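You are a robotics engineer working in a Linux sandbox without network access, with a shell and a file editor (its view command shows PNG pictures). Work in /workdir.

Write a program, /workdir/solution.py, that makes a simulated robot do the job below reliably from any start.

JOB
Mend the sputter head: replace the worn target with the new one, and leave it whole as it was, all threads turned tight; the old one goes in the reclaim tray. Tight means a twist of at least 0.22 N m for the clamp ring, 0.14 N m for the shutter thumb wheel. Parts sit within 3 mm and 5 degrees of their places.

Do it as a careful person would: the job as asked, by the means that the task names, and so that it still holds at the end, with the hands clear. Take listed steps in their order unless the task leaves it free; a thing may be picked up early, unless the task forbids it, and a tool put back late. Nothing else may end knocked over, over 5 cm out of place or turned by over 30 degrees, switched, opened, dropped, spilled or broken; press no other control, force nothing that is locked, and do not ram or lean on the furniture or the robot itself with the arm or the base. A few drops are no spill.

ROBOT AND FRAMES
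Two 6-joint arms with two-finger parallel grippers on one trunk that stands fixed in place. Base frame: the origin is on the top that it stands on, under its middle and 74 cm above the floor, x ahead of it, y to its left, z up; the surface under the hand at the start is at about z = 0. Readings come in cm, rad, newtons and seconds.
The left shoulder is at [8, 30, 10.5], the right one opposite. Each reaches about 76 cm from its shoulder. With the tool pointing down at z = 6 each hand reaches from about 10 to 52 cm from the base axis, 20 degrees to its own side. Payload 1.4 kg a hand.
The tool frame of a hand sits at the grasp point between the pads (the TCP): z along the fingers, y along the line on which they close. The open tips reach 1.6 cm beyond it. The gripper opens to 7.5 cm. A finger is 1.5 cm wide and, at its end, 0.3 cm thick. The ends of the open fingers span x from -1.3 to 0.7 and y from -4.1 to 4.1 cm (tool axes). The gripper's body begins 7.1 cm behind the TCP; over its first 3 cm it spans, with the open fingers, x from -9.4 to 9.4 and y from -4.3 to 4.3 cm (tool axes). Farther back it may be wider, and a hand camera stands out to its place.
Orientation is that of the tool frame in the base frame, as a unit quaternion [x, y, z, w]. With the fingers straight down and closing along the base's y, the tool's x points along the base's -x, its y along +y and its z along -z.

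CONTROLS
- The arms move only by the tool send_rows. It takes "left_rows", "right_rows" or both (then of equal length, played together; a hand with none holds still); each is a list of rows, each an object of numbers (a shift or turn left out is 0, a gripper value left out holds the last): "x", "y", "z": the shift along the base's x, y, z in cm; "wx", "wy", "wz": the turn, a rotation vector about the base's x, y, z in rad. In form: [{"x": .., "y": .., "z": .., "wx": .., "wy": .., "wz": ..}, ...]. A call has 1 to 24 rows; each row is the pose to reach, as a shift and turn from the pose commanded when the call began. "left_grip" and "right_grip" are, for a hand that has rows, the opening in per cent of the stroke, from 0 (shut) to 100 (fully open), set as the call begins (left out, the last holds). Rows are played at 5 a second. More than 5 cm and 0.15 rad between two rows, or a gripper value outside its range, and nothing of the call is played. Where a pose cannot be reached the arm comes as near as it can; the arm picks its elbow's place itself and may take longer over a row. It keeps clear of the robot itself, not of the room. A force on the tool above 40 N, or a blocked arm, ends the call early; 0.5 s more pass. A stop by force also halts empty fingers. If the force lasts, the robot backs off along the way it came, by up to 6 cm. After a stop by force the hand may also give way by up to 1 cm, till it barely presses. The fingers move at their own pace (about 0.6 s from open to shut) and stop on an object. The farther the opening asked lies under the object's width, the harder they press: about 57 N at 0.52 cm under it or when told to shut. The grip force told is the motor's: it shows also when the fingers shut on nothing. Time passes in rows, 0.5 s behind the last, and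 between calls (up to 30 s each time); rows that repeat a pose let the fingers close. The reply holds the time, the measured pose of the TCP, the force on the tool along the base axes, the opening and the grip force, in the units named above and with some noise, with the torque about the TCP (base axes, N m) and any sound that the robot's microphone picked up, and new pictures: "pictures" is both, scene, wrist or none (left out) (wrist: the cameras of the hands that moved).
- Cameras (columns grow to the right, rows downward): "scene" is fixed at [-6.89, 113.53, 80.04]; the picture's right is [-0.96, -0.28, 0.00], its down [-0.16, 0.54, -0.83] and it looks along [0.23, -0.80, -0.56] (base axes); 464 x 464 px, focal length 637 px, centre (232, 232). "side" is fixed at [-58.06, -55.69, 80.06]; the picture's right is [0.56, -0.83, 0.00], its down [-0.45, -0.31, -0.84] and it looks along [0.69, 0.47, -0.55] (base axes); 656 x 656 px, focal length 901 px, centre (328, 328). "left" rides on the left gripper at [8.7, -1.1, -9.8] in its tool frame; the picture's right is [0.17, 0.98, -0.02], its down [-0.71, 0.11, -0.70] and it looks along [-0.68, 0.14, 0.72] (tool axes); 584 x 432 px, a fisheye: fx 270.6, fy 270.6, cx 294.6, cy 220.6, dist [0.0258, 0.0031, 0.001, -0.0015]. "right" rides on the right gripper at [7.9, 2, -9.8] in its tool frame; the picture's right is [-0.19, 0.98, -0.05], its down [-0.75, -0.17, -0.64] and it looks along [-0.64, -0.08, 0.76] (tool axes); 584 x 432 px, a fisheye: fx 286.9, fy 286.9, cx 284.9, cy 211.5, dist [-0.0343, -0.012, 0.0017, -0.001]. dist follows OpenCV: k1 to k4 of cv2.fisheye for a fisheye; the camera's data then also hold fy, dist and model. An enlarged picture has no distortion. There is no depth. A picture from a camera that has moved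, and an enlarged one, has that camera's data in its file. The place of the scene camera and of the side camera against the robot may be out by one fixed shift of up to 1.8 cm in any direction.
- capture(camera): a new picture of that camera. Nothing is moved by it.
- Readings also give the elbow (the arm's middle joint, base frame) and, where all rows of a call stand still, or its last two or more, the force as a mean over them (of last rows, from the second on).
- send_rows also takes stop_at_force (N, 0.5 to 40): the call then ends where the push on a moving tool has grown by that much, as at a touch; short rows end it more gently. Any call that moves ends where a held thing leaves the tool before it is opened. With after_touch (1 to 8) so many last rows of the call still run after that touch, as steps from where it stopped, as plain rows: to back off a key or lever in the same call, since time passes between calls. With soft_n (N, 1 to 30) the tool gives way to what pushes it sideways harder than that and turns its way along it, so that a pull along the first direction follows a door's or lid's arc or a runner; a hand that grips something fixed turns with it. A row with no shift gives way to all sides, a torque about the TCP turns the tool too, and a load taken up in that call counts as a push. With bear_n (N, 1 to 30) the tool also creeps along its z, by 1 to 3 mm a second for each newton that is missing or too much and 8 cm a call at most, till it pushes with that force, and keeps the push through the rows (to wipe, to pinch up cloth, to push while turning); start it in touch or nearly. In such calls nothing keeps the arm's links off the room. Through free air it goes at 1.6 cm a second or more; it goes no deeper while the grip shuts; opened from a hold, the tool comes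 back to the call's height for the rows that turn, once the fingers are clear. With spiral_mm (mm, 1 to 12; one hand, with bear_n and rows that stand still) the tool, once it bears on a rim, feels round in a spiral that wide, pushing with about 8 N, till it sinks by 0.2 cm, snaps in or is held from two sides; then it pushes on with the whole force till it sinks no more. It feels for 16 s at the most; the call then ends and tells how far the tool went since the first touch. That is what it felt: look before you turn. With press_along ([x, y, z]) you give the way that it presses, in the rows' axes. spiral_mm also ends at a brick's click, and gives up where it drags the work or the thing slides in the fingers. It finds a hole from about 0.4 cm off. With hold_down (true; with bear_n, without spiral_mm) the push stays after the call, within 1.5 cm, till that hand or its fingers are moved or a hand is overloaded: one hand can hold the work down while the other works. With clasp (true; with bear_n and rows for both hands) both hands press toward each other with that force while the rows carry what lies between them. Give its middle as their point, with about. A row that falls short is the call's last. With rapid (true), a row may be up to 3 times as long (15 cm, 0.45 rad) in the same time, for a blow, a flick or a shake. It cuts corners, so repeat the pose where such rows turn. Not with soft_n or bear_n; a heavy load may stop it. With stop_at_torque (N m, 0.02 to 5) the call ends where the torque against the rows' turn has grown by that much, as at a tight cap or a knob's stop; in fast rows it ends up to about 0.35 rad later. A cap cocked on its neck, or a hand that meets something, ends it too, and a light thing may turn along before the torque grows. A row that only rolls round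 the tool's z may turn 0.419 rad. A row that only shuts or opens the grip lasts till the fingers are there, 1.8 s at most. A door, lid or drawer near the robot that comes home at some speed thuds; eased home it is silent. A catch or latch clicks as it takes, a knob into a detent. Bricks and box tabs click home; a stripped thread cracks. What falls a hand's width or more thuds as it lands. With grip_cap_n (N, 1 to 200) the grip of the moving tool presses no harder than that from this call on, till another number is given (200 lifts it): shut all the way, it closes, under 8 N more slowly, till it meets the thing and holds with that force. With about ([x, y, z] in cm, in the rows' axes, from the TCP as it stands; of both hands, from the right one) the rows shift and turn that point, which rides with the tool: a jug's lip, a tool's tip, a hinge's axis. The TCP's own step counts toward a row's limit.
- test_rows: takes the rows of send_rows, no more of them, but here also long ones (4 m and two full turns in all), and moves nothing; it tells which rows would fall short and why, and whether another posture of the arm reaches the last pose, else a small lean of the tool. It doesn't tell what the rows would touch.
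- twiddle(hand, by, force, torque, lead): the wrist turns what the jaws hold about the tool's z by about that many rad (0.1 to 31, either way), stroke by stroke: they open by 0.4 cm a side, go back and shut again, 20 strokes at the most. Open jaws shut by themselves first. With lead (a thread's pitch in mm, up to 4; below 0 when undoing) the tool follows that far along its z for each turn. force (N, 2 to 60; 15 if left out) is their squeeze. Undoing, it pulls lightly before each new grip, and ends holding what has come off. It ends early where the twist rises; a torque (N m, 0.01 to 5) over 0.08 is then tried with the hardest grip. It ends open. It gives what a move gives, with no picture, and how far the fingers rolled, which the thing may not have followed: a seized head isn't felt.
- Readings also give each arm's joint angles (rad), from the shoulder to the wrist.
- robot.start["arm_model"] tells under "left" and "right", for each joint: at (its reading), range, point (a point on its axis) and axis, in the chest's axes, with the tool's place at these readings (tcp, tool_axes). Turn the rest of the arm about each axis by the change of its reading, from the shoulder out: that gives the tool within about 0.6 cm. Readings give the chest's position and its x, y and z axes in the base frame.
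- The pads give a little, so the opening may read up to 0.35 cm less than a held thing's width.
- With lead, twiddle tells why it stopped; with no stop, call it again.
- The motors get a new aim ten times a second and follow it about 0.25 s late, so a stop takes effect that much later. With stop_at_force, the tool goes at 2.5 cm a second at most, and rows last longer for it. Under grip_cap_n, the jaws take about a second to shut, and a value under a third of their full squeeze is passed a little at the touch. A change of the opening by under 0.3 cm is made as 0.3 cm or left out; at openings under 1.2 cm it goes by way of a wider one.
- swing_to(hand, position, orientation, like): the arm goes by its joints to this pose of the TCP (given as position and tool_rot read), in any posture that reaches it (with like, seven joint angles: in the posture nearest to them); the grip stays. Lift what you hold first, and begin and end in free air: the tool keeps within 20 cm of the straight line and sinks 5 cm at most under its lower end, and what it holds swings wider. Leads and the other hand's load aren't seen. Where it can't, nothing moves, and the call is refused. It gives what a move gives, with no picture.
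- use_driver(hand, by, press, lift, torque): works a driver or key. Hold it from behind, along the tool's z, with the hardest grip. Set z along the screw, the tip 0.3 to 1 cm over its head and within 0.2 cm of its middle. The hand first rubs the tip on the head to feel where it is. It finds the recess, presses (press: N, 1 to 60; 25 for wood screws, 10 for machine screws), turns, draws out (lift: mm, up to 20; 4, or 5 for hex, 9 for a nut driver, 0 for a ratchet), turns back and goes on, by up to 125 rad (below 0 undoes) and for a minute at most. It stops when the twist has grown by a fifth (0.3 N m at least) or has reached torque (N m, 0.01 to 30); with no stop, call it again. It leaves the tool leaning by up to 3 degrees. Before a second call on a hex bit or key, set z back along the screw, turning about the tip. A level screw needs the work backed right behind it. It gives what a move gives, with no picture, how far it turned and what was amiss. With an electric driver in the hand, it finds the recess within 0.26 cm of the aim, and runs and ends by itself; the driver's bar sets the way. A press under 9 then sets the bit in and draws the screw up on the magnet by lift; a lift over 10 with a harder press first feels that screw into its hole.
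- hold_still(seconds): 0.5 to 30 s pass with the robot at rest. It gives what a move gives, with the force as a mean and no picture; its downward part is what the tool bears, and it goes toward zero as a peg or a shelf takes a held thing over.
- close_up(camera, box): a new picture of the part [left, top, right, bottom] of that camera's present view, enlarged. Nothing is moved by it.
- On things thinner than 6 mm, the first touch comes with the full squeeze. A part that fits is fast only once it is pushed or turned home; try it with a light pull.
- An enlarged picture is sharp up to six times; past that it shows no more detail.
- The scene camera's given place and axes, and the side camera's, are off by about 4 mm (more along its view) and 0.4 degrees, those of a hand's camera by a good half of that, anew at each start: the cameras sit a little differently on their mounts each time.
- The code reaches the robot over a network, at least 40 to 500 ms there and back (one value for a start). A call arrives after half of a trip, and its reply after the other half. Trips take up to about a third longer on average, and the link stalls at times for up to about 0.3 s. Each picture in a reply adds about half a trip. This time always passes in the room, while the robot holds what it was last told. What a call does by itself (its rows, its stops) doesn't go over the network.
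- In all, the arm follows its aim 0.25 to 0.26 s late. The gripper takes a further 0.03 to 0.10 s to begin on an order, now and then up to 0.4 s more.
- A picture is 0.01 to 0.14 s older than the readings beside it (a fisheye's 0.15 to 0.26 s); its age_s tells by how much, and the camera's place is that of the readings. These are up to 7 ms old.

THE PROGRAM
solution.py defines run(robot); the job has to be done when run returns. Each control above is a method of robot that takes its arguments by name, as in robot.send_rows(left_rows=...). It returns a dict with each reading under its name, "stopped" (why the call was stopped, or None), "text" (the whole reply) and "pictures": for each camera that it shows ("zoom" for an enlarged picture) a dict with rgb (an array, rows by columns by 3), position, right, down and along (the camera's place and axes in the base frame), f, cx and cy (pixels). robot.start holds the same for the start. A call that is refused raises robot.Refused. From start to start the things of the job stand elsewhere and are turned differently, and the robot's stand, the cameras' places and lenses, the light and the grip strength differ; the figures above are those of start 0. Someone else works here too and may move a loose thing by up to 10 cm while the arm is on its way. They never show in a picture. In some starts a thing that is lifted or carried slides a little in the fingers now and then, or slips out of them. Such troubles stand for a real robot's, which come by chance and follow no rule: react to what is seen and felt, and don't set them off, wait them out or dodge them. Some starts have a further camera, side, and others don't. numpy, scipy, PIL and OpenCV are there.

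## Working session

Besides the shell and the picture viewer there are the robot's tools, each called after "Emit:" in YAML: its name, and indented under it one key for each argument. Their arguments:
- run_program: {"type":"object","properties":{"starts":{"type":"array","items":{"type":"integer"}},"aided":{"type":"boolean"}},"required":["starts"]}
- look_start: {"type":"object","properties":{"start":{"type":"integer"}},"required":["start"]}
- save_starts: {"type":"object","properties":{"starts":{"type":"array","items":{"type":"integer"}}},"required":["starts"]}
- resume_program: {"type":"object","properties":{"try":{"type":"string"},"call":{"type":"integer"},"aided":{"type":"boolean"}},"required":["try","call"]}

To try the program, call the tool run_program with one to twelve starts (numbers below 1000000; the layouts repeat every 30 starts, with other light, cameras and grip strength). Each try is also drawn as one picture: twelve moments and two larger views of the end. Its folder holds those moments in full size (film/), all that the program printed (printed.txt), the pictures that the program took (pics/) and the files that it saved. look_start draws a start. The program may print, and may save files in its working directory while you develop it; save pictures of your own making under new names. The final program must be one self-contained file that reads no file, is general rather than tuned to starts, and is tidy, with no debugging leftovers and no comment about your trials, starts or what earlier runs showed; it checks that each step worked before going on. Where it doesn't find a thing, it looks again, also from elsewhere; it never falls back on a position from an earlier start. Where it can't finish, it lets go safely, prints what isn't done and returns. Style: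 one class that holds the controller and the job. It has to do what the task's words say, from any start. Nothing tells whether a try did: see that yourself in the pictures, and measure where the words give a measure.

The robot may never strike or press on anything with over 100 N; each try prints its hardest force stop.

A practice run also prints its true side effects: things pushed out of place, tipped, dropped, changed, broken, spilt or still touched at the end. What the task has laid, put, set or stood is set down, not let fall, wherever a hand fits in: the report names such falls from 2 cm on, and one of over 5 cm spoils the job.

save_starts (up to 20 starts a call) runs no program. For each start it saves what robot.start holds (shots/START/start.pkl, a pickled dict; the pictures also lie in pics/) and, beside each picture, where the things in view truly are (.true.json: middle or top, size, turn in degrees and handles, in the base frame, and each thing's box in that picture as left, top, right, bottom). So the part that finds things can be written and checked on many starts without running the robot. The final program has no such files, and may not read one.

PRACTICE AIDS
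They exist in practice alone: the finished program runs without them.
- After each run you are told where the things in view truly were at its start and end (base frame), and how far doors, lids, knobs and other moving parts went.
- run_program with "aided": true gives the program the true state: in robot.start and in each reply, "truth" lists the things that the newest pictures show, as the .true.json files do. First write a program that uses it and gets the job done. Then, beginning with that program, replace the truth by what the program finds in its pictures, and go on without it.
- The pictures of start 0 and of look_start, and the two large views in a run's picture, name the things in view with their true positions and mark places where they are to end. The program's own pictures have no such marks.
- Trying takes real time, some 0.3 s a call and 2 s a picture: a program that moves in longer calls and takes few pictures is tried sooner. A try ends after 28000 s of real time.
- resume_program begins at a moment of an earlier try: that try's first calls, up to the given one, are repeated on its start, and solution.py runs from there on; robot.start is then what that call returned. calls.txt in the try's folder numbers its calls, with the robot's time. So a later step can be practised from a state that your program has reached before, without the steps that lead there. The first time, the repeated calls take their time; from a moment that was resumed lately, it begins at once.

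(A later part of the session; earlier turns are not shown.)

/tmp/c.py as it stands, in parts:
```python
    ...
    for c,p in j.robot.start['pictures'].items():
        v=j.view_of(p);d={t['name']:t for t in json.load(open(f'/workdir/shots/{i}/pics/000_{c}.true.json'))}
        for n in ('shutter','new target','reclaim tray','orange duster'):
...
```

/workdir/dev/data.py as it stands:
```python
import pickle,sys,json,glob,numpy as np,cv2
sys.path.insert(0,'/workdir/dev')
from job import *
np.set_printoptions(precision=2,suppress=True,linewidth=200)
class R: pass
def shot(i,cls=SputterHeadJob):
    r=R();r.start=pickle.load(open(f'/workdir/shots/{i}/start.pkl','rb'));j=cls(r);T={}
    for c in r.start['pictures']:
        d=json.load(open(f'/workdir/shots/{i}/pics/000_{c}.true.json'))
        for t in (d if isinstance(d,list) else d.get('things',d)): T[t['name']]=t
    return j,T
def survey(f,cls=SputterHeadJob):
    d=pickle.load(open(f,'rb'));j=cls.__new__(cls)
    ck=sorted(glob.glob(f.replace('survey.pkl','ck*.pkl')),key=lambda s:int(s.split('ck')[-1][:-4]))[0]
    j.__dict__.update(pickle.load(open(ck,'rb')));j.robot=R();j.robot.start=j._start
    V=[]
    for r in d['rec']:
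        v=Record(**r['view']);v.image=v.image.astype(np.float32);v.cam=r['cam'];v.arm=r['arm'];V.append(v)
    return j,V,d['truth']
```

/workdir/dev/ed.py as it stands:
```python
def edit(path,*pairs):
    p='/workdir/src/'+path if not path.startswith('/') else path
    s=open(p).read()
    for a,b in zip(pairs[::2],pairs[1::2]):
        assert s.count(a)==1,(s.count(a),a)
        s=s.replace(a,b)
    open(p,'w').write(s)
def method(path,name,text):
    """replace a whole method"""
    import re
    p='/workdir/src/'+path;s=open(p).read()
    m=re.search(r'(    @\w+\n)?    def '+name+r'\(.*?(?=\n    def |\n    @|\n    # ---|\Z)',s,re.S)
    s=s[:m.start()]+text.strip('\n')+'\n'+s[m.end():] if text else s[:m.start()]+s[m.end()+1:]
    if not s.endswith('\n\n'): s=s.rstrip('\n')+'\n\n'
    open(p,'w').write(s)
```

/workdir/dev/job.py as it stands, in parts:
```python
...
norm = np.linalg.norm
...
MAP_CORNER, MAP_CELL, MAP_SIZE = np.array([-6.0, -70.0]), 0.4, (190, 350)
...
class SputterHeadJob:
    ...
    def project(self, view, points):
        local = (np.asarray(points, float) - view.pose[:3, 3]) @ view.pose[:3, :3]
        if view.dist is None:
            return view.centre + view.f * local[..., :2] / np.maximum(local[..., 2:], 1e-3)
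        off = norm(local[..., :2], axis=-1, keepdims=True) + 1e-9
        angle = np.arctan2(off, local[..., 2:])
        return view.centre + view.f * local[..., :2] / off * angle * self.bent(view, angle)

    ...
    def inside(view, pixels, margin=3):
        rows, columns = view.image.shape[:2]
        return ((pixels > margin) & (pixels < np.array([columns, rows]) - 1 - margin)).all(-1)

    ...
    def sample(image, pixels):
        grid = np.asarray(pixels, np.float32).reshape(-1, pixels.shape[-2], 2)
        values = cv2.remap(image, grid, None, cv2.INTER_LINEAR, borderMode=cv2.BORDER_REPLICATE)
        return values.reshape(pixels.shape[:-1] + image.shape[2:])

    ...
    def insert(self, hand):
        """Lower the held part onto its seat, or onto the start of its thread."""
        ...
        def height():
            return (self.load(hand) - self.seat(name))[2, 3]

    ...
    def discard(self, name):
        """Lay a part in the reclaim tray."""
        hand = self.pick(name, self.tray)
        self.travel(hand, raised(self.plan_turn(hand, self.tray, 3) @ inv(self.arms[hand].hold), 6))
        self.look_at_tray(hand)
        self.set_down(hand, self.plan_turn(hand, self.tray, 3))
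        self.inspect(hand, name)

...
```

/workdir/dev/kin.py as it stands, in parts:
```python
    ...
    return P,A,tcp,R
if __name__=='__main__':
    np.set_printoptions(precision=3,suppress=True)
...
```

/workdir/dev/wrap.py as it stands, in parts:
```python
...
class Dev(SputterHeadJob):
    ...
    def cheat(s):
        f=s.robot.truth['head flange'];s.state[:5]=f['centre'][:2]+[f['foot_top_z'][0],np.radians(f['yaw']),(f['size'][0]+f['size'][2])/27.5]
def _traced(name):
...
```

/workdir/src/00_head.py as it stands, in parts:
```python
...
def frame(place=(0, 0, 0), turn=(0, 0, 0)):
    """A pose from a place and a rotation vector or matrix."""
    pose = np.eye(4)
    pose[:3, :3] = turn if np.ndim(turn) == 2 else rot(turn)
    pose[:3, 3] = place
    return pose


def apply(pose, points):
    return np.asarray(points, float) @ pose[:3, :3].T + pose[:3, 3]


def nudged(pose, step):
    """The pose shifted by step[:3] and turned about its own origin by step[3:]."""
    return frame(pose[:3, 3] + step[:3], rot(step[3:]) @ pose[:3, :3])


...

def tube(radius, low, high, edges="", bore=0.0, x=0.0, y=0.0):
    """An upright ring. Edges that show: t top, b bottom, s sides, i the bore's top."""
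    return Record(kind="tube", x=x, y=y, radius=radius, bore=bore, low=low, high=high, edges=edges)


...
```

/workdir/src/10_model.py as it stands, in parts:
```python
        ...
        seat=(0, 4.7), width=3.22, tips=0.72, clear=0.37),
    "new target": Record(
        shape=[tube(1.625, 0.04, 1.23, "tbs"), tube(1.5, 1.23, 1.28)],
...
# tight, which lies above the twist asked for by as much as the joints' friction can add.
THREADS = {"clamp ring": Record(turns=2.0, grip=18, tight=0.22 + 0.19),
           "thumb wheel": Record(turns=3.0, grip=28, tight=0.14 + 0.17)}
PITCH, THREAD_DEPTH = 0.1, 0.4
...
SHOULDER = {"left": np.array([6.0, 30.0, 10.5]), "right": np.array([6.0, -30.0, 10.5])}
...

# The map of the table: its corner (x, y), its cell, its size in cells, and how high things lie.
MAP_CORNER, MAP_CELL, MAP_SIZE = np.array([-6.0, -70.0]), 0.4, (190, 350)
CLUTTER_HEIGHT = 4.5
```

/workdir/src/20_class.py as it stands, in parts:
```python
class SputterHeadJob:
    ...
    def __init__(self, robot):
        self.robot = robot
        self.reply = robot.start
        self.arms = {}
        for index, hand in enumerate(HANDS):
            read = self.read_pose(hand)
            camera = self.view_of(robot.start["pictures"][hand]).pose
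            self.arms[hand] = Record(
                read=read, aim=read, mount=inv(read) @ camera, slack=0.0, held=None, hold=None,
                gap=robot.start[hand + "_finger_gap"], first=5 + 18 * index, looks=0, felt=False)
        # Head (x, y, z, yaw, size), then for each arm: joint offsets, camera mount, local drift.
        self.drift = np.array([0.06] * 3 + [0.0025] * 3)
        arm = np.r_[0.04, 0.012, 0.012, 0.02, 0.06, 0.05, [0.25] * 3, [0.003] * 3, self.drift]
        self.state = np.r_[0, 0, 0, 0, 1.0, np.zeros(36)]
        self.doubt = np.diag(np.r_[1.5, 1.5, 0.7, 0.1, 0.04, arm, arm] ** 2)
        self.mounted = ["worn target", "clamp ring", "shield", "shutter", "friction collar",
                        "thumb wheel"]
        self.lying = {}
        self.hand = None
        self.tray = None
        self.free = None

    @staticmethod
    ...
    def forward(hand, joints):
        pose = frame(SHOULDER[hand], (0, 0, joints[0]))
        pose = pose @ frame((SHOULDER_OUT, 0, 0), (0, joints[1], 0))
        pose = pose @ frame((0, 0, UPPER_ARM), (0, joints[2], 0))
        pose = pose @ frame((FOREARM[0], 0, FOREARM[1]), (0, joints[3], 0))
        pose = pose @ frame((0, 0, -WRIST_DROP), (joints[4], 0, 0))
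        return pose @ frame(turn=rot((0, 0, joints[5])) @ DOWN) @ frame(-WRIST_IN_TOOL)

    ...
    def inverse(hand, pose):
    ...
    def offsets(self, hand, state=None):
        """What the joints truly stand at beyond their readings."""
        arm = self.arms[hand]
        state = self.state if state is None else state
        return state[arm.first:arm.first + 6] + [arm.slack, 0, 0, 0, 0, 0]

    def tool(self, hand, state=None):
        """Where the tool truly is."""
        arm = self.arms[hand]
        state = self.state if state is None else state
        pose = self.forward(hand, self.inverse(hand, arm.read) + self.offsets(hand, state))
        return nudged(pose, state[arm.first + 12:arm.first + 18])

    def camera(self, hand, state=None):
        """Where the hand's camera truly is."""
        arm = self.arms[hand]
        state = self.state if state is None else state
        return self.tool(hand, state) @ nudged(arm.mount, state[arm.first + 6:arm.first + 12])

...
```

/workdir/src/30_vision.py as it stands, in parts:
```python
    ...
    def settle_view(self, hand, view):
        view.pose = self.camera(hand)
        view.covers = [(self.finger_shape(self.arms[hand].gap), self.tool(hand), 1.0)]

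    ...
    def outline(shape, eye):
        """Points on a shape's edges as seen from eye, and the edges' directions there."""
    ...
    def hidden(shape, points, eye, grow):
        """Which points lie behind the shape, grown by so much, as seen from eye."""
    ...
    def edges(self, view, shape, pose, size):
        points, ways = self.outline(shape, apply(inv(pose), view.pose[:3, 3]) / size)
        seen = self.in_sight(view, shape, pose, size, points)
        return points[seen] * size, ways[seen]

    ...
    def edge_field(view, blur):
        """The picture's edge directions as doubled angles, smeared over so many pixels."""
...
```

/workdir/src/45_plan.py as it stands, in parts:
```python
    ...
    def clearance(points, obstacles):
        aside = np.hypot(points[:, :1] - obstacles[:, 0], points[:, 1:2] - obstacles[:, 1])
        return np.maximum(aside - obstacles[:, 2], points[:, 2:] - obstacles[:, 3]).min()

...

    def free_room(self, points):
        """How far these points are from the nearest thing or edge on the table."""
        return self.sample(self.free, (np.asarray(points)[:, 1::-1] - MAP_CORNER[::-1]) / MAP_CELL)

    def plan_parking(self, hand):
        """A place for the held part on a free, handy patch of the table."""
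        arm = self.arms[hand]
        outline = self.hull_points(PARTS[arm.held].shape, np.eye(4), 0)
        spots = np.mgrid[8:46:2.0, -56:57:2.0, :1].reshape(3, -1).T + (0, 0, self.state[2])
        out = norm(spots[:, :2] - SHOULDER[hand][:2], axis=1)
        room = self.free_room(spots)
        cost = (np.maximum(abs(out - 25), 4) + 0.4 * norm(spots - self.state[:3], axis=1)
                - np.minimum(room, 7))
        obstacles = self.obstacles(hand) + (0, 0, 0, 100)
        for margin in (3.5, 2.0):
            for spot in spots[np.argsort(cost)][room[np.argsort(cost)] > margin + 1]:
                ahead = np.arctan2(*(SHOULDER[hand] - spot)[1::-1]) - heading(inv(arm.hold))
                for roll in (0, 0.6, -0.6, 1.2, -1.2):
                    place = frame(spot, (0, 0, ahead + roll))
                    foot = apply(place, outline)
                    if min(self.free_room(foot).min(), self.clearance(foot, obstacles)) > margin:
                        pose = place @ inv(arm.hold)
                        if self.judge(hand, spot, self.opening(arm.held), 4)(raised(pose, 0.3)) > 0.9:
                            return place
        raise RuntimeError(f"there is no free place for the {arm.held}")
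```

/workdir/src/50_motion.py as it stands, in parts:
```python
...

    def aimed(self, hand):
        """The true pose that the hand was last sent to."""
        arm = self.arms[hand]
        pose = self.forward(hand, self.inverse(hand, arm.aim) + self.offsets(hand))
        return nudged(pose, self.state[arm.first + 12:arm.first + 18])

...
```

View /workdir/v/a.jpg

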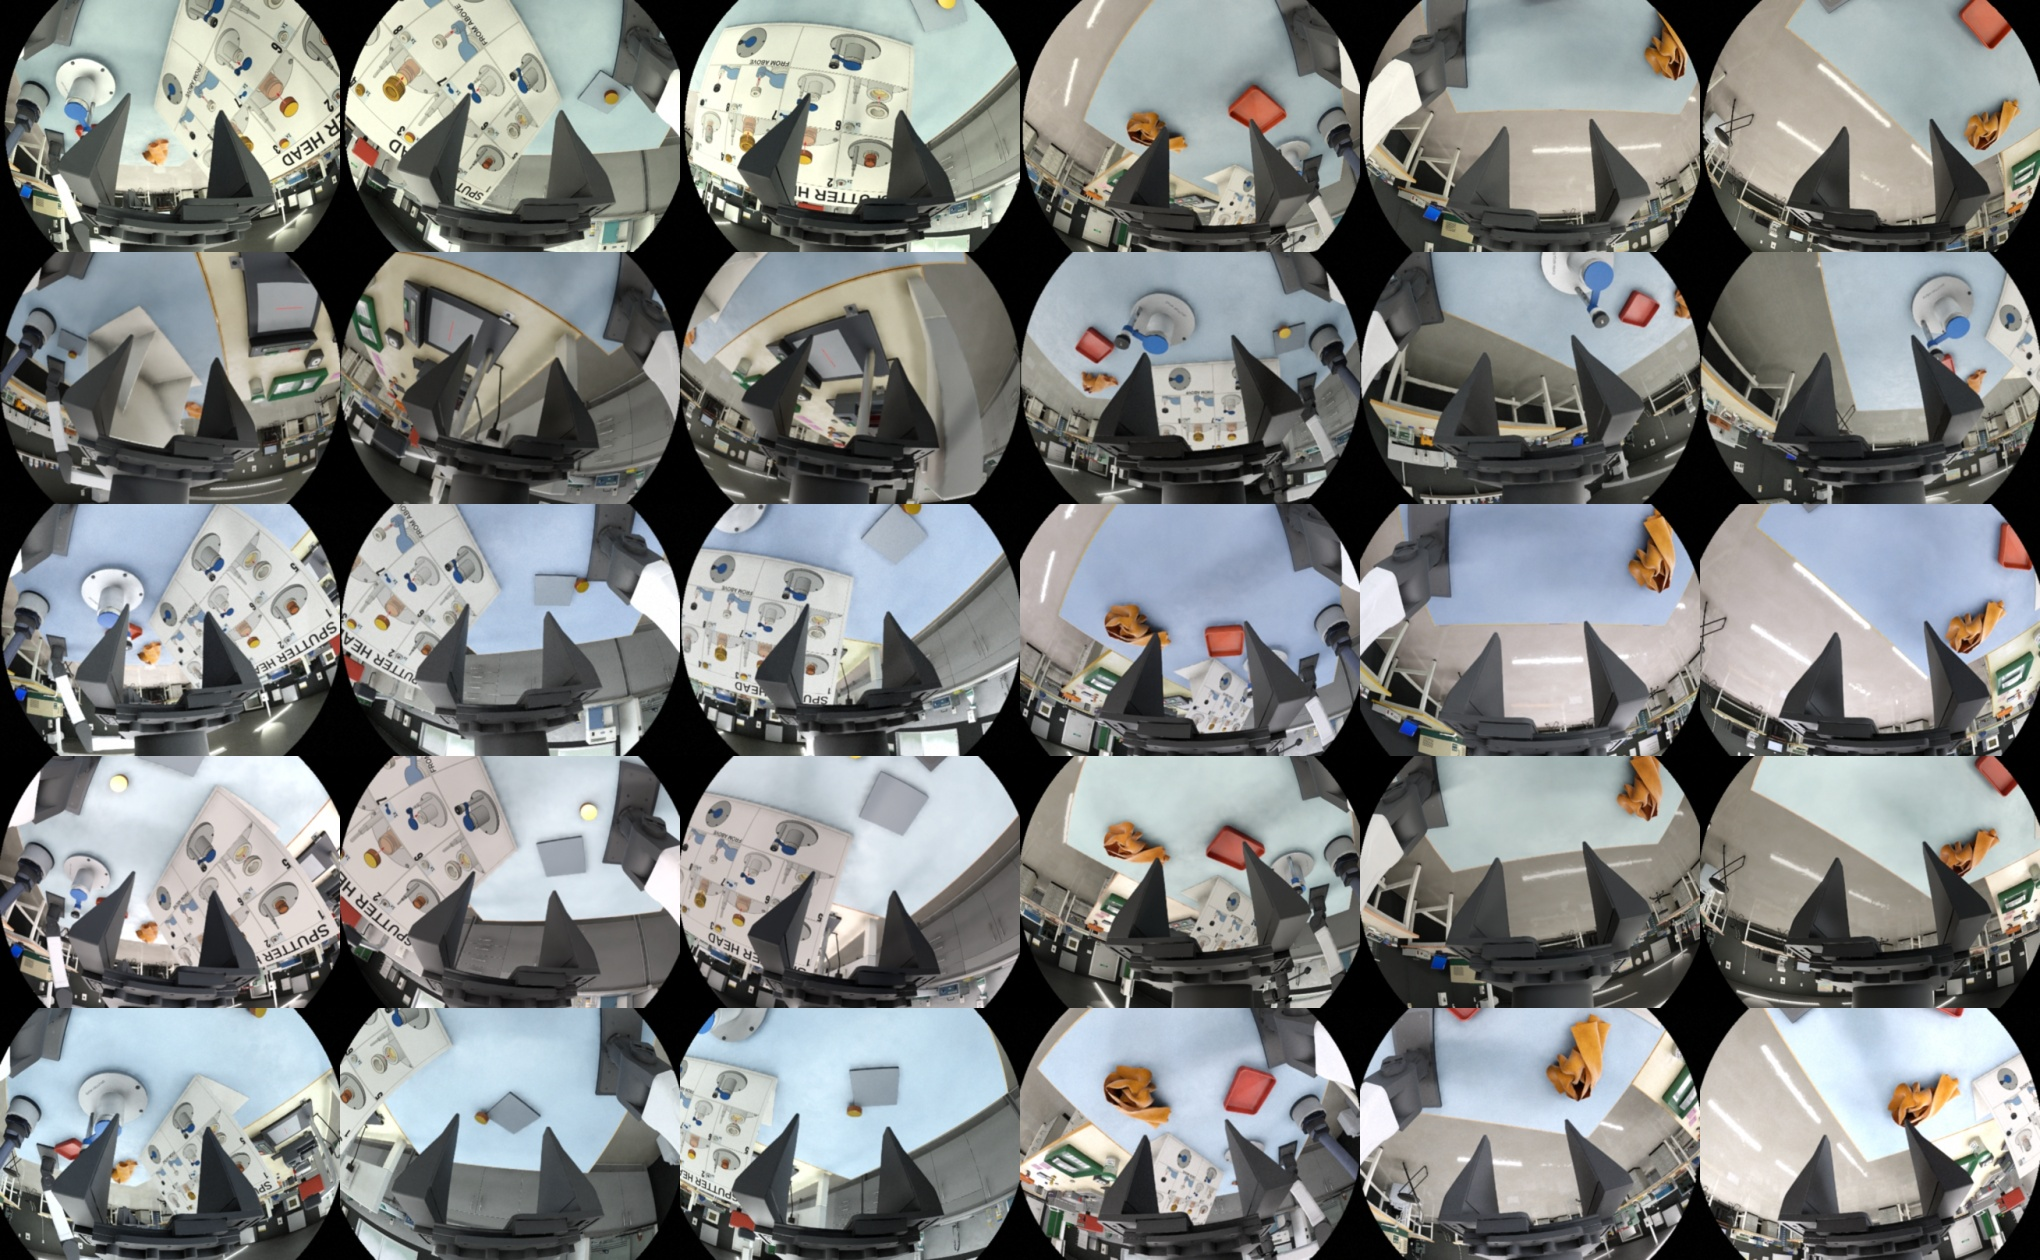

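```bash
cd /workdir && sed -i "s/for t in json.load(open(f'\/workdir\/shots\/{i}\/pics\/000_{c}.true.json'))}/for t in json.load(open(f'\/workdir\/shots\/{i}\/pics\/000_{c}.true.json'))['things']}/" /tmp/c.py && rm v/a.jpg && python3 /tmp/c.py
```

```text
(no output)
```

View /workdir/v/a.jpg

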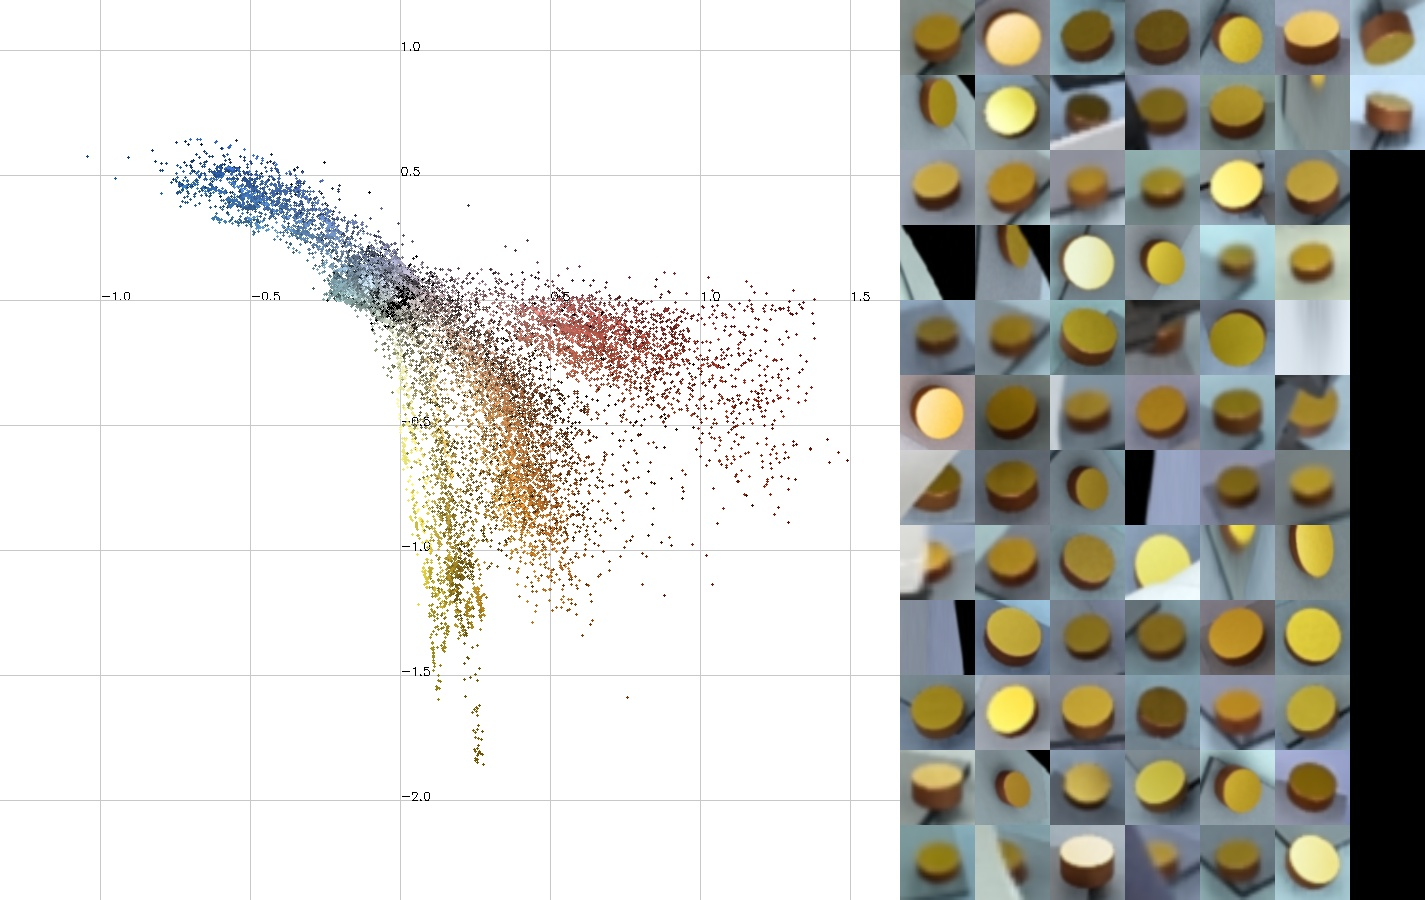

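```bash
cd /workdir && cat > /tmp/f.py <<'E'
import sys;sys.path.insert(0,'/workdir/dev')
from data import *
TINTS = {"blue": ((-1, 0, 1), 0.55), "red": ((1, -1.9, 0.9), 0.2), "gold": ((-1.8, 2.8, -1), 0.2)}
MAP=np.dstack(np.indices(MAP_SIZE))*MAP_CELL+MAP_CORNER
def smeared(chart,spread): return cv2.GaussianBlur(np.float32(chart),(0,0),spread/MAP_CELL)
def widened(chart,reach):
    n=2*int(reach/MAP_CELL)+1
    return cv2.dilate(np.float32(chart),cv2.getStructuringElement(cv2.MORPH_ELLIPSE,(n,n)))
class J(SputterHeadJob):
    def from_above(self,view,image,height):
        pixels=self.project(view,np.dstack([MAP,np.full(MAP_SIZE,self.state[2]+height)]))
        return self.sample(image,pixels)*self.inside(view,pixels)
    def tint(self,view,colour):
        w,l=TINTS[colour];return np.clip((np.log(view.image+10)@np.float32(w)-l)/0.15,0,1)
    def spots(self,views,colour,height,radius):
        votes=0
        for view in views:
            patch=self.from_above(view,self.tint(view,colour),height)
            match=np.maximum(smeared(patch,0.6*radius)-1.5*smeared(patch,1.6*radius),0)
            votes=votes+smeared(widened(match,1.3),1.0)/0.48
        found=[]
        for _ in range(3):
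            p=MAP.reshape(-1,2)[votes.argmax()];found.append((p,votes.max()));votes[norm(MAP-p,axis=2)<2*radius+2]=0
        return found
def rep(tag,j,V,T):
    j.state[2]=-0.5;o=[tag]
    for n,c,h,r in (('head flange','blue',8.6,2.6),('new target','gold',1.7,1.6),('reclaim tray','red',1.5,5.5)):
        s=j.spots(V,c,h,r);e=norm(s[0][0]-T[n]['centre'][:2])
        o.append(f"{c} {e:4.1f} {s[0][1]:.2f}/{s[1][1]:.2f}{'!!' if e>3 or s[1][1]>.7*s[0][1] else '  '}")
    print(*o)
if __name__=='__main__':
  for f in sorted(glob.glob('runs/*/survey.pkl')):
    j,V,T=survey(f,J);rep(f[5:16],j,V,T);rep('   no side ',j,V[:7],T);rep('   wrists  ',j,V[:6],T)
E
python3 /tmp/f.py
```

```text
017_start0/ blue  1.8 2.75/1.60   gold  1.1 3.02/1.44   red  0.5 2.37/0.65  
   no side  blue  2.4 1.99/1.46!! gold  1.5 2.41/1.29   red  0.9 1.69/0.45  
   wrists   blue  2.8 1.61/1.23!! gold  1.1 1.69/0.94   red  0.5 0.99/0.45  
017_start2/ blue  0.9 1.84/0.78   gold  0.5 1.63/1.31!! red  1.6 2.88/0.52  
   no side  blue  0.6 0.93/0.78!! gold 40.6 1.31/1.31!! red  2.5 1.94/0.52  
   wrists   blue 19.7 0.78/0.35!! gold 41.0 1.27/0.88!! red  4.0 1.39/0.30!!
019_start1/ blue  1.1 1.89/1.24   gold 77.3 1.58/1.48!! red  3.0 3.14/0.23  
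   no side  blue  1.7 1.63/0.96   gold 77.3 1.58/1.48!! red  2.8 2.28/0.23  
   wrists   blue  0.6 1.01/0.63   gold 77.3 1.58/1.48!! red  3.0 1.64/0.23  
019_start10 blue  0.2 2.12/0.64   gold 46.8 1.94/0.93!! red  1.8 4.50/0.23  
   no side  blue  0.2 1.21/0.64   gold 46.8 1.94/0.79!! red  2.2 3.52/0.23  
   wrists   blue 24.0 0.61/0.41!! gold 46.8 1.91/0.72!! red  2.0 2.71/0.20  
019_start14 blue  0.7 3.44/0.68   gold 60.4 1.66/1.57!! red  1.8 3.05/0.35  
   no side  blue  0.7 3.44/0.68   gold 60.1 1.63/1.57!! red  2.7 2.92/0.21  
   wrists   blue  0.7 2.66/0.68   gold 60.1 1.63/1.57!! red  2.9 1.96/0.21  
019_start2/ blue  0.9 1.85/0.70   gold  0.5 1.62/1.33!! red  1.6 2.88/0.59  
   no side  blue  0.9 0.94/0.70!! gold 40.6 1.33/1.30!! red  2.5 1.94/0.59  
   wrists   blue 19.7 0.70/0.36!! gold 41.0 1.30/0.89!! red  4.0 1.38/0.38!!
019_start21 blue 23.3 1.42/0.52!! gold  1.0 1.97/1.73!! red  2.3 3.01/0.58  
   no side  blue 23.4 1.21/0.52!! gold  1.0 1.97/1.73!! red  2.3 3.01/0.58  
   wrists   blue 24.0 0.85/0.52!! gold  1.9 1.43/1.33!! red  3.0 2.07/0.55!!
019_start26 blue 31.2 0.95/0.67!! gold  0.5 1.98/1.06   red  0.6 3.33/0.43  
   no side  blue 31.2 0.95/0.66!! gold  0.5 1.20/1.06!! red  1.2 2.36/0.43  
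   wrists   blue 31.5 0.79/0.66!! gold 23.9 1.06/0.76!! red  2.4 1.65/0.43  
019_start29 blue  0.7 1.80/0.73   gold 67.4 2.17/1.73!! red  0.8 2.89/0.32  
   no side  blue  0.9 1.10/0.73   gold 30.7 1.72/1.69!! red  0.6 2.87/0.31  
   wrists   blue 16.5 0.73/0.51!! gold 30.7 1.72/1.64!! red  0.9 1.92/0.31  
019_start3/ blue  6.3 1.27/1.25!! gold  0.6 2.13/1.76!! red  2.3 1.90/0.18  
   no side  blue  6.3 1.27/0.65!! gold 33.0 1.76/1.71!! red  2.1 1.72/0.16  
   wrists   blue  6.7 1.19/0.65!! gold 33.0 1.76/1.71!! red  1.8 1.63/0.15  
```

```bash
cd /workdir && cat > /tmp/g.py <<'E'
import sys;sys.path.insert(0,'/tmp')
from f import *
class K(J):
    def bare(self,views):
        """per view masks"""
        logs=[np.log(cv2.GaussianBlur(v.image,(0,0),1.0)+10) for v in views]
        plain=[(cv2.morphologyEx(L,cv2.MORPH_GRADIENT,np.ones((3,3))).max(2)<0.06)&(L.max(2)>4.4) for L in logs]
        blue=[cv2.GaussianBlur(L[...,2]-L[...,0],(0,0),2) for L in logs]
        wide=[cv2.erode(np.uint8(p),np.ones((15,15)))>0 for p in plain]
        dark=np.concatenate([b[(L.max(2)<4.5)&(L.max(2)>3.6)] for b,L in zip(blue,logs)])
        S=np.concatenate([b[w] for b,w in zip(blue,wide)])
        print(np.median(dark).round(2),np.percentile(S,[5,20,35,50,65,80,95]))
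        return plain,blue,np.median(dark),np.percentile(S,75)
rows=[]
for f in ['019_start1','019_start14','019_start26','019_start29']:
    j,V,T=survey(f'runs/{f}/survey.pkl',K);row=[]
    for vs in (V[:3],V[3:6]):
        P,B,d,t=j.bare(vs)
        for v,p,b in list(zip(vs,P,B))[:2]:
            im=cv2.applyColorMap(np.uint8(np.clip((b-d+0.1)*500,0,255)),cv2.COLORMAP_JET)*p[...,None];row.append(cv2.resize(im,(380,280),interpolation=cv2.INTER_AREA))
    rows.append(np.hstack(row))
cv2.imwrite('v/a.jpg',np.vstack(rows))
E
rm v/a.jpg; python3 /tmp/g.py
```

```text
-0.02 [-0.1  -0.08 -0.07  0.06  0.07  0.08  0.09]
-0.04 [-0.14 -0.12 -0.11  0.07  0.08  0.09  0.1 ]
-0.02 [-0.19 -0.11 -0.08 -0.02  0.15  0.17  0.19]
-0.02 [-0.11 -0.08  0.09  0.12  0.13  0.13  0.15]
0.0 [-0.06 -0.03  0.06  0.07  0.08  0.08  0.09]
-0.03 [-0.13 -0.11  0.05  0.06  0.06  0.06  0.08]
0.06 [0.01 0.15 0.17 0.18 0.19 0.2  0.21]
0.0 [-0.09 -0.07  0.02  0.13  0.15  0.16  0.18]
```

View /workdir/v/a.jpg

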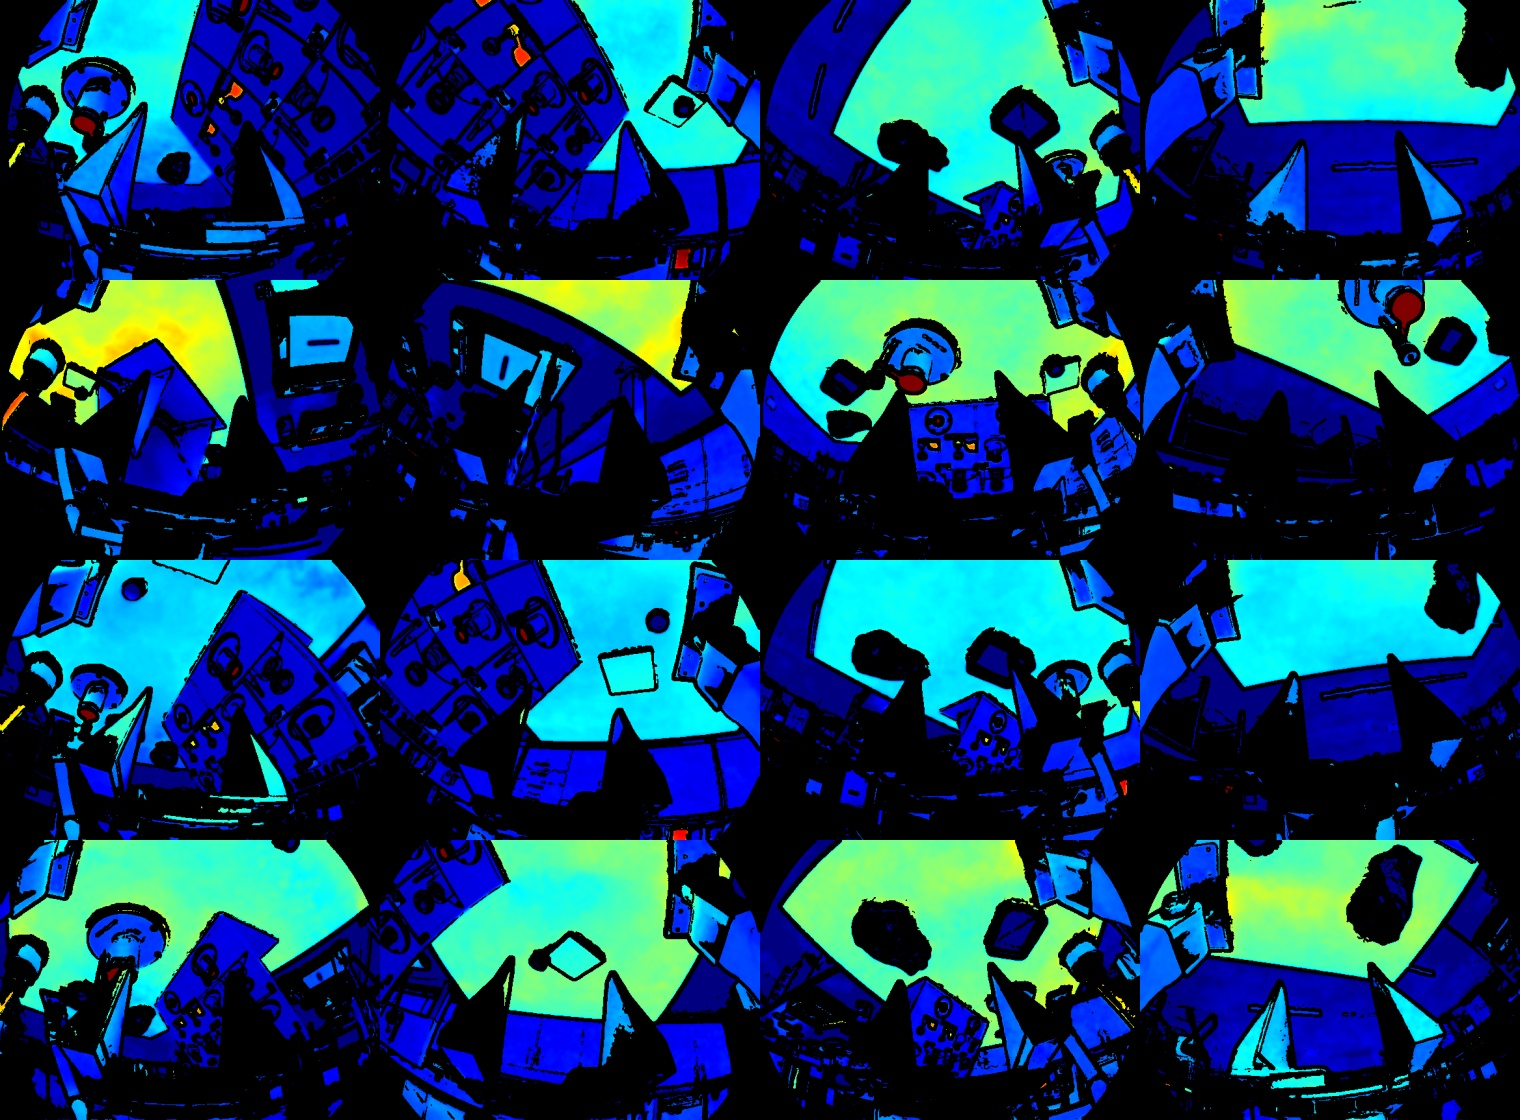

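```bash
cd /workdir && cat > src/70_find.py <<'E'
    # ---------------------------------------------------------------- the table

    def from_above(self, view, image, height):
        """An image of this view laid out on the map, as if all it shows were at this height."""
        pixels = self.project(view, MAP + (0, 0, self.state[2] + height))
        return self.sample(np.float32(image), pixels) * self.inside(view, pixels)

    @staticmethod
    def bare(view):
        """Where a view shows the bare table, which is plain and bluer than the grey things."""
        light = np.log(cv2.GaussianBlur(view.image, (0, 0), 1) + 10)
        bright = light.max(2) > 4.5
        plain = bright & (cv2.morphologyEx(light, cv2.MORPH_GRADIENT, np.ones((3, 3))).max(2) < 0.06)
        blue = cv2.GaussianBlur(light[..., 2] - light[..., 0], (0, 0), 2)
        grey = np.median(blue[~bright & (light.max(2) > 3.6)])
        least = np.clip(np.percentile(blue[plain], 90) - 0.07, grey - 0.03, grey + 0.04)
        return cv2.medianBlur(np.uint8(plain & (blue > least)), 3)

    def chart(self):
        """Map how wide the table is bare, and take wide things for as tall as the leaflet is."""
        rooms = []
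        for view in self.views:
            view.pose = self.camera(view.hand, read=view.read)
            eye = view.pose[:3, 3]
            doubt = (0.005 if self.arms[view.hand].looks else 0.03) * norm(MAP - eye, axis=2) ** 2
            rooms.append(depth_in(self.from_above(view, self.bare(view), 0) > 0.8) - doubt / eye[2])
        self.free = np.float32(np.max(rooms, 0))
        unknown = self.free <= 0
        for place, radius in [(self.state[:3], 9), *[(base, 13) for base in SHOULDER.values()]]:
            unknown &= norm((MAP - place)[..., :2], axis=2) > radius
        self.skyline = np.minimum(1.8 * depth_in(unknown), 27) * widened(depth_in(unknown) > 7, 8)

    def spots(self, views, colour, height, radius):
        """Where the views show a patch of this colour and size over the table, likeliest first."""
        weights, least = TINTS[colour]
        votes = np.zeros(MAP.shape[:2])
        for view in views:
            tint = np.clip((np.log(view.image + 10) @ weights - least) / 0.15, 0, 1)
            patch = self.from_above(view, tint, height)
            match = smeared(patch, 0.6 * radius) - 1.5 * smeared(patch, 1.6 * radius)
            table = smeared(self.from_above(view, self.bare(view), height), 2 * radius)
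            votes += smeared(widened(match.clip(0) * (table - 0.1).clip(0, 0.3), 1.3), 1)
        found = []
        while len(found) < 4 and votes.max() > 0.02:
            found.append(MAP.reshape(-1, 3)[votes.argmax()])
            votes[norm(MAP - found[-1], axis=2) < 2 * radius + 3] = 0
        return [spot + (0, 0, self.state[2]) for spot in found]

    # ---------------------------------------------------------------- finding things

    def agreement(self, view, poses, points, ways):
        """For each pose, how well these edge points and directions lie on the view's edges."""
        turns = poses[:, :3, :3].transpose(0, 2, 1)
        world = points * self.size @ turns + poses[:, None, :3, 3]
        pixels = self.project(view, world)
        dx, dy = np.moveaxis(self.project(view, world + 0.01 * ways @ turns) - pixels, 2, 0)
        found = self.sample(self.edge_field(view, 2), pixels)
        match = (found[..., 0] * (dy * dy - dx * dx) - found[..., 1] * 2 * dx * dy)
        return (match / (dx * dx + dy * dy + 1e-12) * self.inside(view, pixels)).mean(1)

    def scan(self, view, shape, around, reach):
        """The likeliest poses of a shape that stands within reach of a place."""
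        main = max((solid for solid in shape if solid.kind == "tube"), key=lambda tube: tube.radius)
        middle, above = np.array([main.x, 0, 0]), np.array([main.x, 0, 1e3])

        def top_edges(solids, count):
            points, ways = self.outline(solids, above)
            some = np.flatnonzero(~self.hidden(shape, points, above, -0.012))
            some = some[::len(some) // count + 1]
            return points[some] - middle, ways[some]

        places = around + np.mgrid[-reach:reach:0.25, -reach:reach:0.25, :1].reshape(3, -1).T
        poses = np.tile(np.eye(4), (len(places), 1, 1))
        poses[:, :3, 3] = places
        rings = [solid for solid in shape if (solid.x, solid.y) == (main.x, 0)]
        merit = self.agreement(view, poses, *top_edges(rings, 80))
        turns = np.array([frame(turn=(0, 0, yaw)) for yaw in np.arange(0, 2 * np.pi, 0.05)])
        found = []
        for _ in range(5):
            best = merit.argmax()
            merit[norm(places - places[best], axis=1) < 1.5] = -1
            turned = poses[best] @ turns
            pose = turned[self.agreement(view, turned, *top_edges(shape, 600)).argmax()]
            found.append(pose @ frame(-middle * self.size))
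        return found

E
python3 - <<'E'
import sys;sys.path.insert(0,'/workdir/dev')
from ed import *
edit('00_head.py','''def tube(radius''','''def smeared(chart, spread):
    return cv2.GaussianBlur(np.float32(chart), (0, 0), spread / MAP_CELL)


def widened(chart, reach):
    cells = 2 * int(reach / MAP_CELL) + 1
    return cv2.dilate(np.float32(chart), cv2.getStructuringElement(cv2.MORPH_ELLIPSE, (cells, cells)))


def depth_in(region):
    """How far each cell of the map lies inside a region."""
    return cv2.distanceTransform(np.uint8(region), cv2.DIST_L2, 5) * MAP_CELL


def tube(radius''')
edit('10_model.py','''# The map of the table: its corner (x, y), its cell, its size in cells, and how high things lie.
MAP_CORNER, MAP_CELL, MAP_SIZE = np.array([-6.0, -70.0]), 0.4, (190, 350)
CLUTTER_HEIGHT = 4.5
''','''# The map of the table: the size of a cell, each cell's place, and how high small things lie.
MAP_CELL = 0.4
MAP = np.stack(np.mgrid[-6:72:MAP_CELL, -70:70:MAP_CELL, :1], -1)[:, :, 0]
CLUTTER_HEIGHT = 4.5
# Colours: weights on the logarithms of red, green and blue, and the least sum.
TINTS = {"blue": ((-1, 0, 1), 0.55), "red": ((1, -1.9, 0.9), 0.2), "gold": ((-1.5, 2.5, -1), 0.15)}
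''','tight=0.22 + 0.19','tight=0.42','tight=0.14 + 0.17','tight=0.40')
edit('20_class.py','''    def tool(self, hand, state=None):
        """Where the tool truly is."""
        arm = self.arms[hand]
        state = self.state if state is None else state
        pose = self.forward(hand, self.inverse(hand, arm.read) + self.offsets(hand, state))''','''    def tool(self, hand, state=None, read=None):
        """Where the tool truly is, at the present reading or at another."""
        arm = self.arms[hand]
        state = self.state if state is None else state
        read = arm.read if read is None else read
        pose = self.forward(hand, self.inverse(hand, read) + self.offsets(hand, state))''',
'def camera(self, hand, state=None):','def camera(self, hand, state=None, read=None):',
'''        return self.tool(hand, state) @ nudged(arm.mount, state[arm.first + 6:arm.first + 12])''','''        mount = nudged(arm.mount, state[arm.first + 6:arm.first + 12])
        return self.tool(hand, state, read) @ mount''',
'''        self.free = None
''','''        self.views = []
        self.free = self.skyline = np.zeros(MAP.shape[:2], np.float32)
''','np.r_[0, 0, 0, 0, 1.0, np.zeros(36)]','np.r_[0, 0, 0, 0, 1.0, np.zeros(36)]')
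method('50_motion.py','aimed','''    def aimed(self, hand):
        """The true pose that the hand was last sent to."""
        return self.tool(hand, read=self.arms[hand].aim)
''')
edit('30_vision.py','''        view.pose = self.camera(hand)
        view.covers =''','''        view.hand, view.read, view.pose = hand, self.arms[hand].read, self.camera(hand)
        view.covers =''')
method('45_plan.py','free_room','''    def on_map(self, chart, points):
        return self.sample(chart, (points - MAP[0, 0])[:, 1::-1] / MAP_CELL)
''')
edit('45_plan.py','room = self.free_room(spots)','room = self.on_map(self.free, spots)','min(self.free_room(foot).min(), self.clearance(foot, obstacles))','min(*self.on_map(self.free, foot), self.clearance(foot, obstacles))')
E
dev/build.sh; cat > /tmp/f.py <<'E'
import sys,time;sys.path.insert(0,'/workdir/dev')
from data import *
def rep(tag,j,V,T):
    o=[tag]
    for n,c,h,r in (('head flange','blue',8.6,2.6),('new target','gold',1.7,1.6),('reclaim tray','red',1.5,5.5)):
        s=j.spots(V,c,h,r);o.append(f"{c} {str([int(round(norm(x[:2]-T[n]['centre'][:2]))) for x in s]):18}")
    print(*o)
ims=[]
for f in sorted(glob.glob('runs/*/survey.pkl')):
    if '017_start2' in f: continue
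    j,V,T=survey(f);rep(f[5:16],j,V,T);rep('   wrists  ',j,V[:6],T)
    for v in V[:6]: v.hand=v.cam;v.read=v.arm.read
    j.views=V[:6];j.chart()
    im=np.dstack([j.skyline*0,np.clip(j.free,0,8)*25+50*(j.free>0),j.skyline*9]).astype(np.uint8)
    for n,t in T.items():
        if 'size' in t and 'centre' in t:
            P=apply(frame(t['centre'],(0,0,np.radians(t['yaw']))),np.array([[1,1,0],[1,-1,0],[-1,-1,0],[-1,1,0]])*t['size']/2)
            cv2.polylines(im,[np.round((P-MAP[0,0])/MAP_CELL)[:,1::-1].astype(np.int32)],True,(255,255,255))
    ims.append(im[::-1,::-1])
cv2.imwrite('v/a.jpg',np.vstack([np.hstack(ims[i:i+3]) for i in (0,3,6)]))
E
rm v/a.jpg; python3 /tmp/f.py
```

```text
017_start0/ blue [1]                gold [2, 40, 49, 18]    red [1, 25]           
   wrists   blue [2]                gold [2, 40, 49, 24]    red [1, 25]           
019_start1/ blue [1, 10]            gold [1, 77, 67, 44]    red [4, 39, 11]       
   wrists   blue [1]                gold [77, 2, 67, 26]    red [4, 39, 11]       
019_start10 blue [0, 24]            gold [19, 60, 1, 51]    red [2]               
   wrists   blue [24]               gold [60, 7, 56, 9]     red [3]               
019_start14 blue [1, 8]             gold [3, 33, 38, 58]    red [2]               
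   wrists   blue [1]                gold [3, 33, 38, 34]    red [3]               
019_start2/ blue [1]                gold [1, 61, 18, 28]    red [2, 34, 15]       
   wrists   blue []                 gold [2, 61, 57, 84]    red [3, 34]           
019_start21 blue []                 gold [1, 77, 67, 53]    red [3, 34]           
   wrists   blue []                 gold [2, 77, 67, 85]    red [3, 34]           
019_start26 blue [1, 7]             gold [1, 37, 58, 18]    red [1, 32]           
   wrists   blue [1]                gold [1, 58, 18, 46]    red [3, 32]           
019_start29 blue [1, 9]             gold [1, 67, 77, 26]    red [1, 32]           
   wrists   blue [5, 3]             gold [1, 67, 77, 37]    red [0, 32]           
019_start3/ blue [2, 6]             gold [1, 72, 65, 66]    red [2, 34]           
   wrists   blue [7]                gold [1, 66, 45, 75]    red [2, 34]           
```

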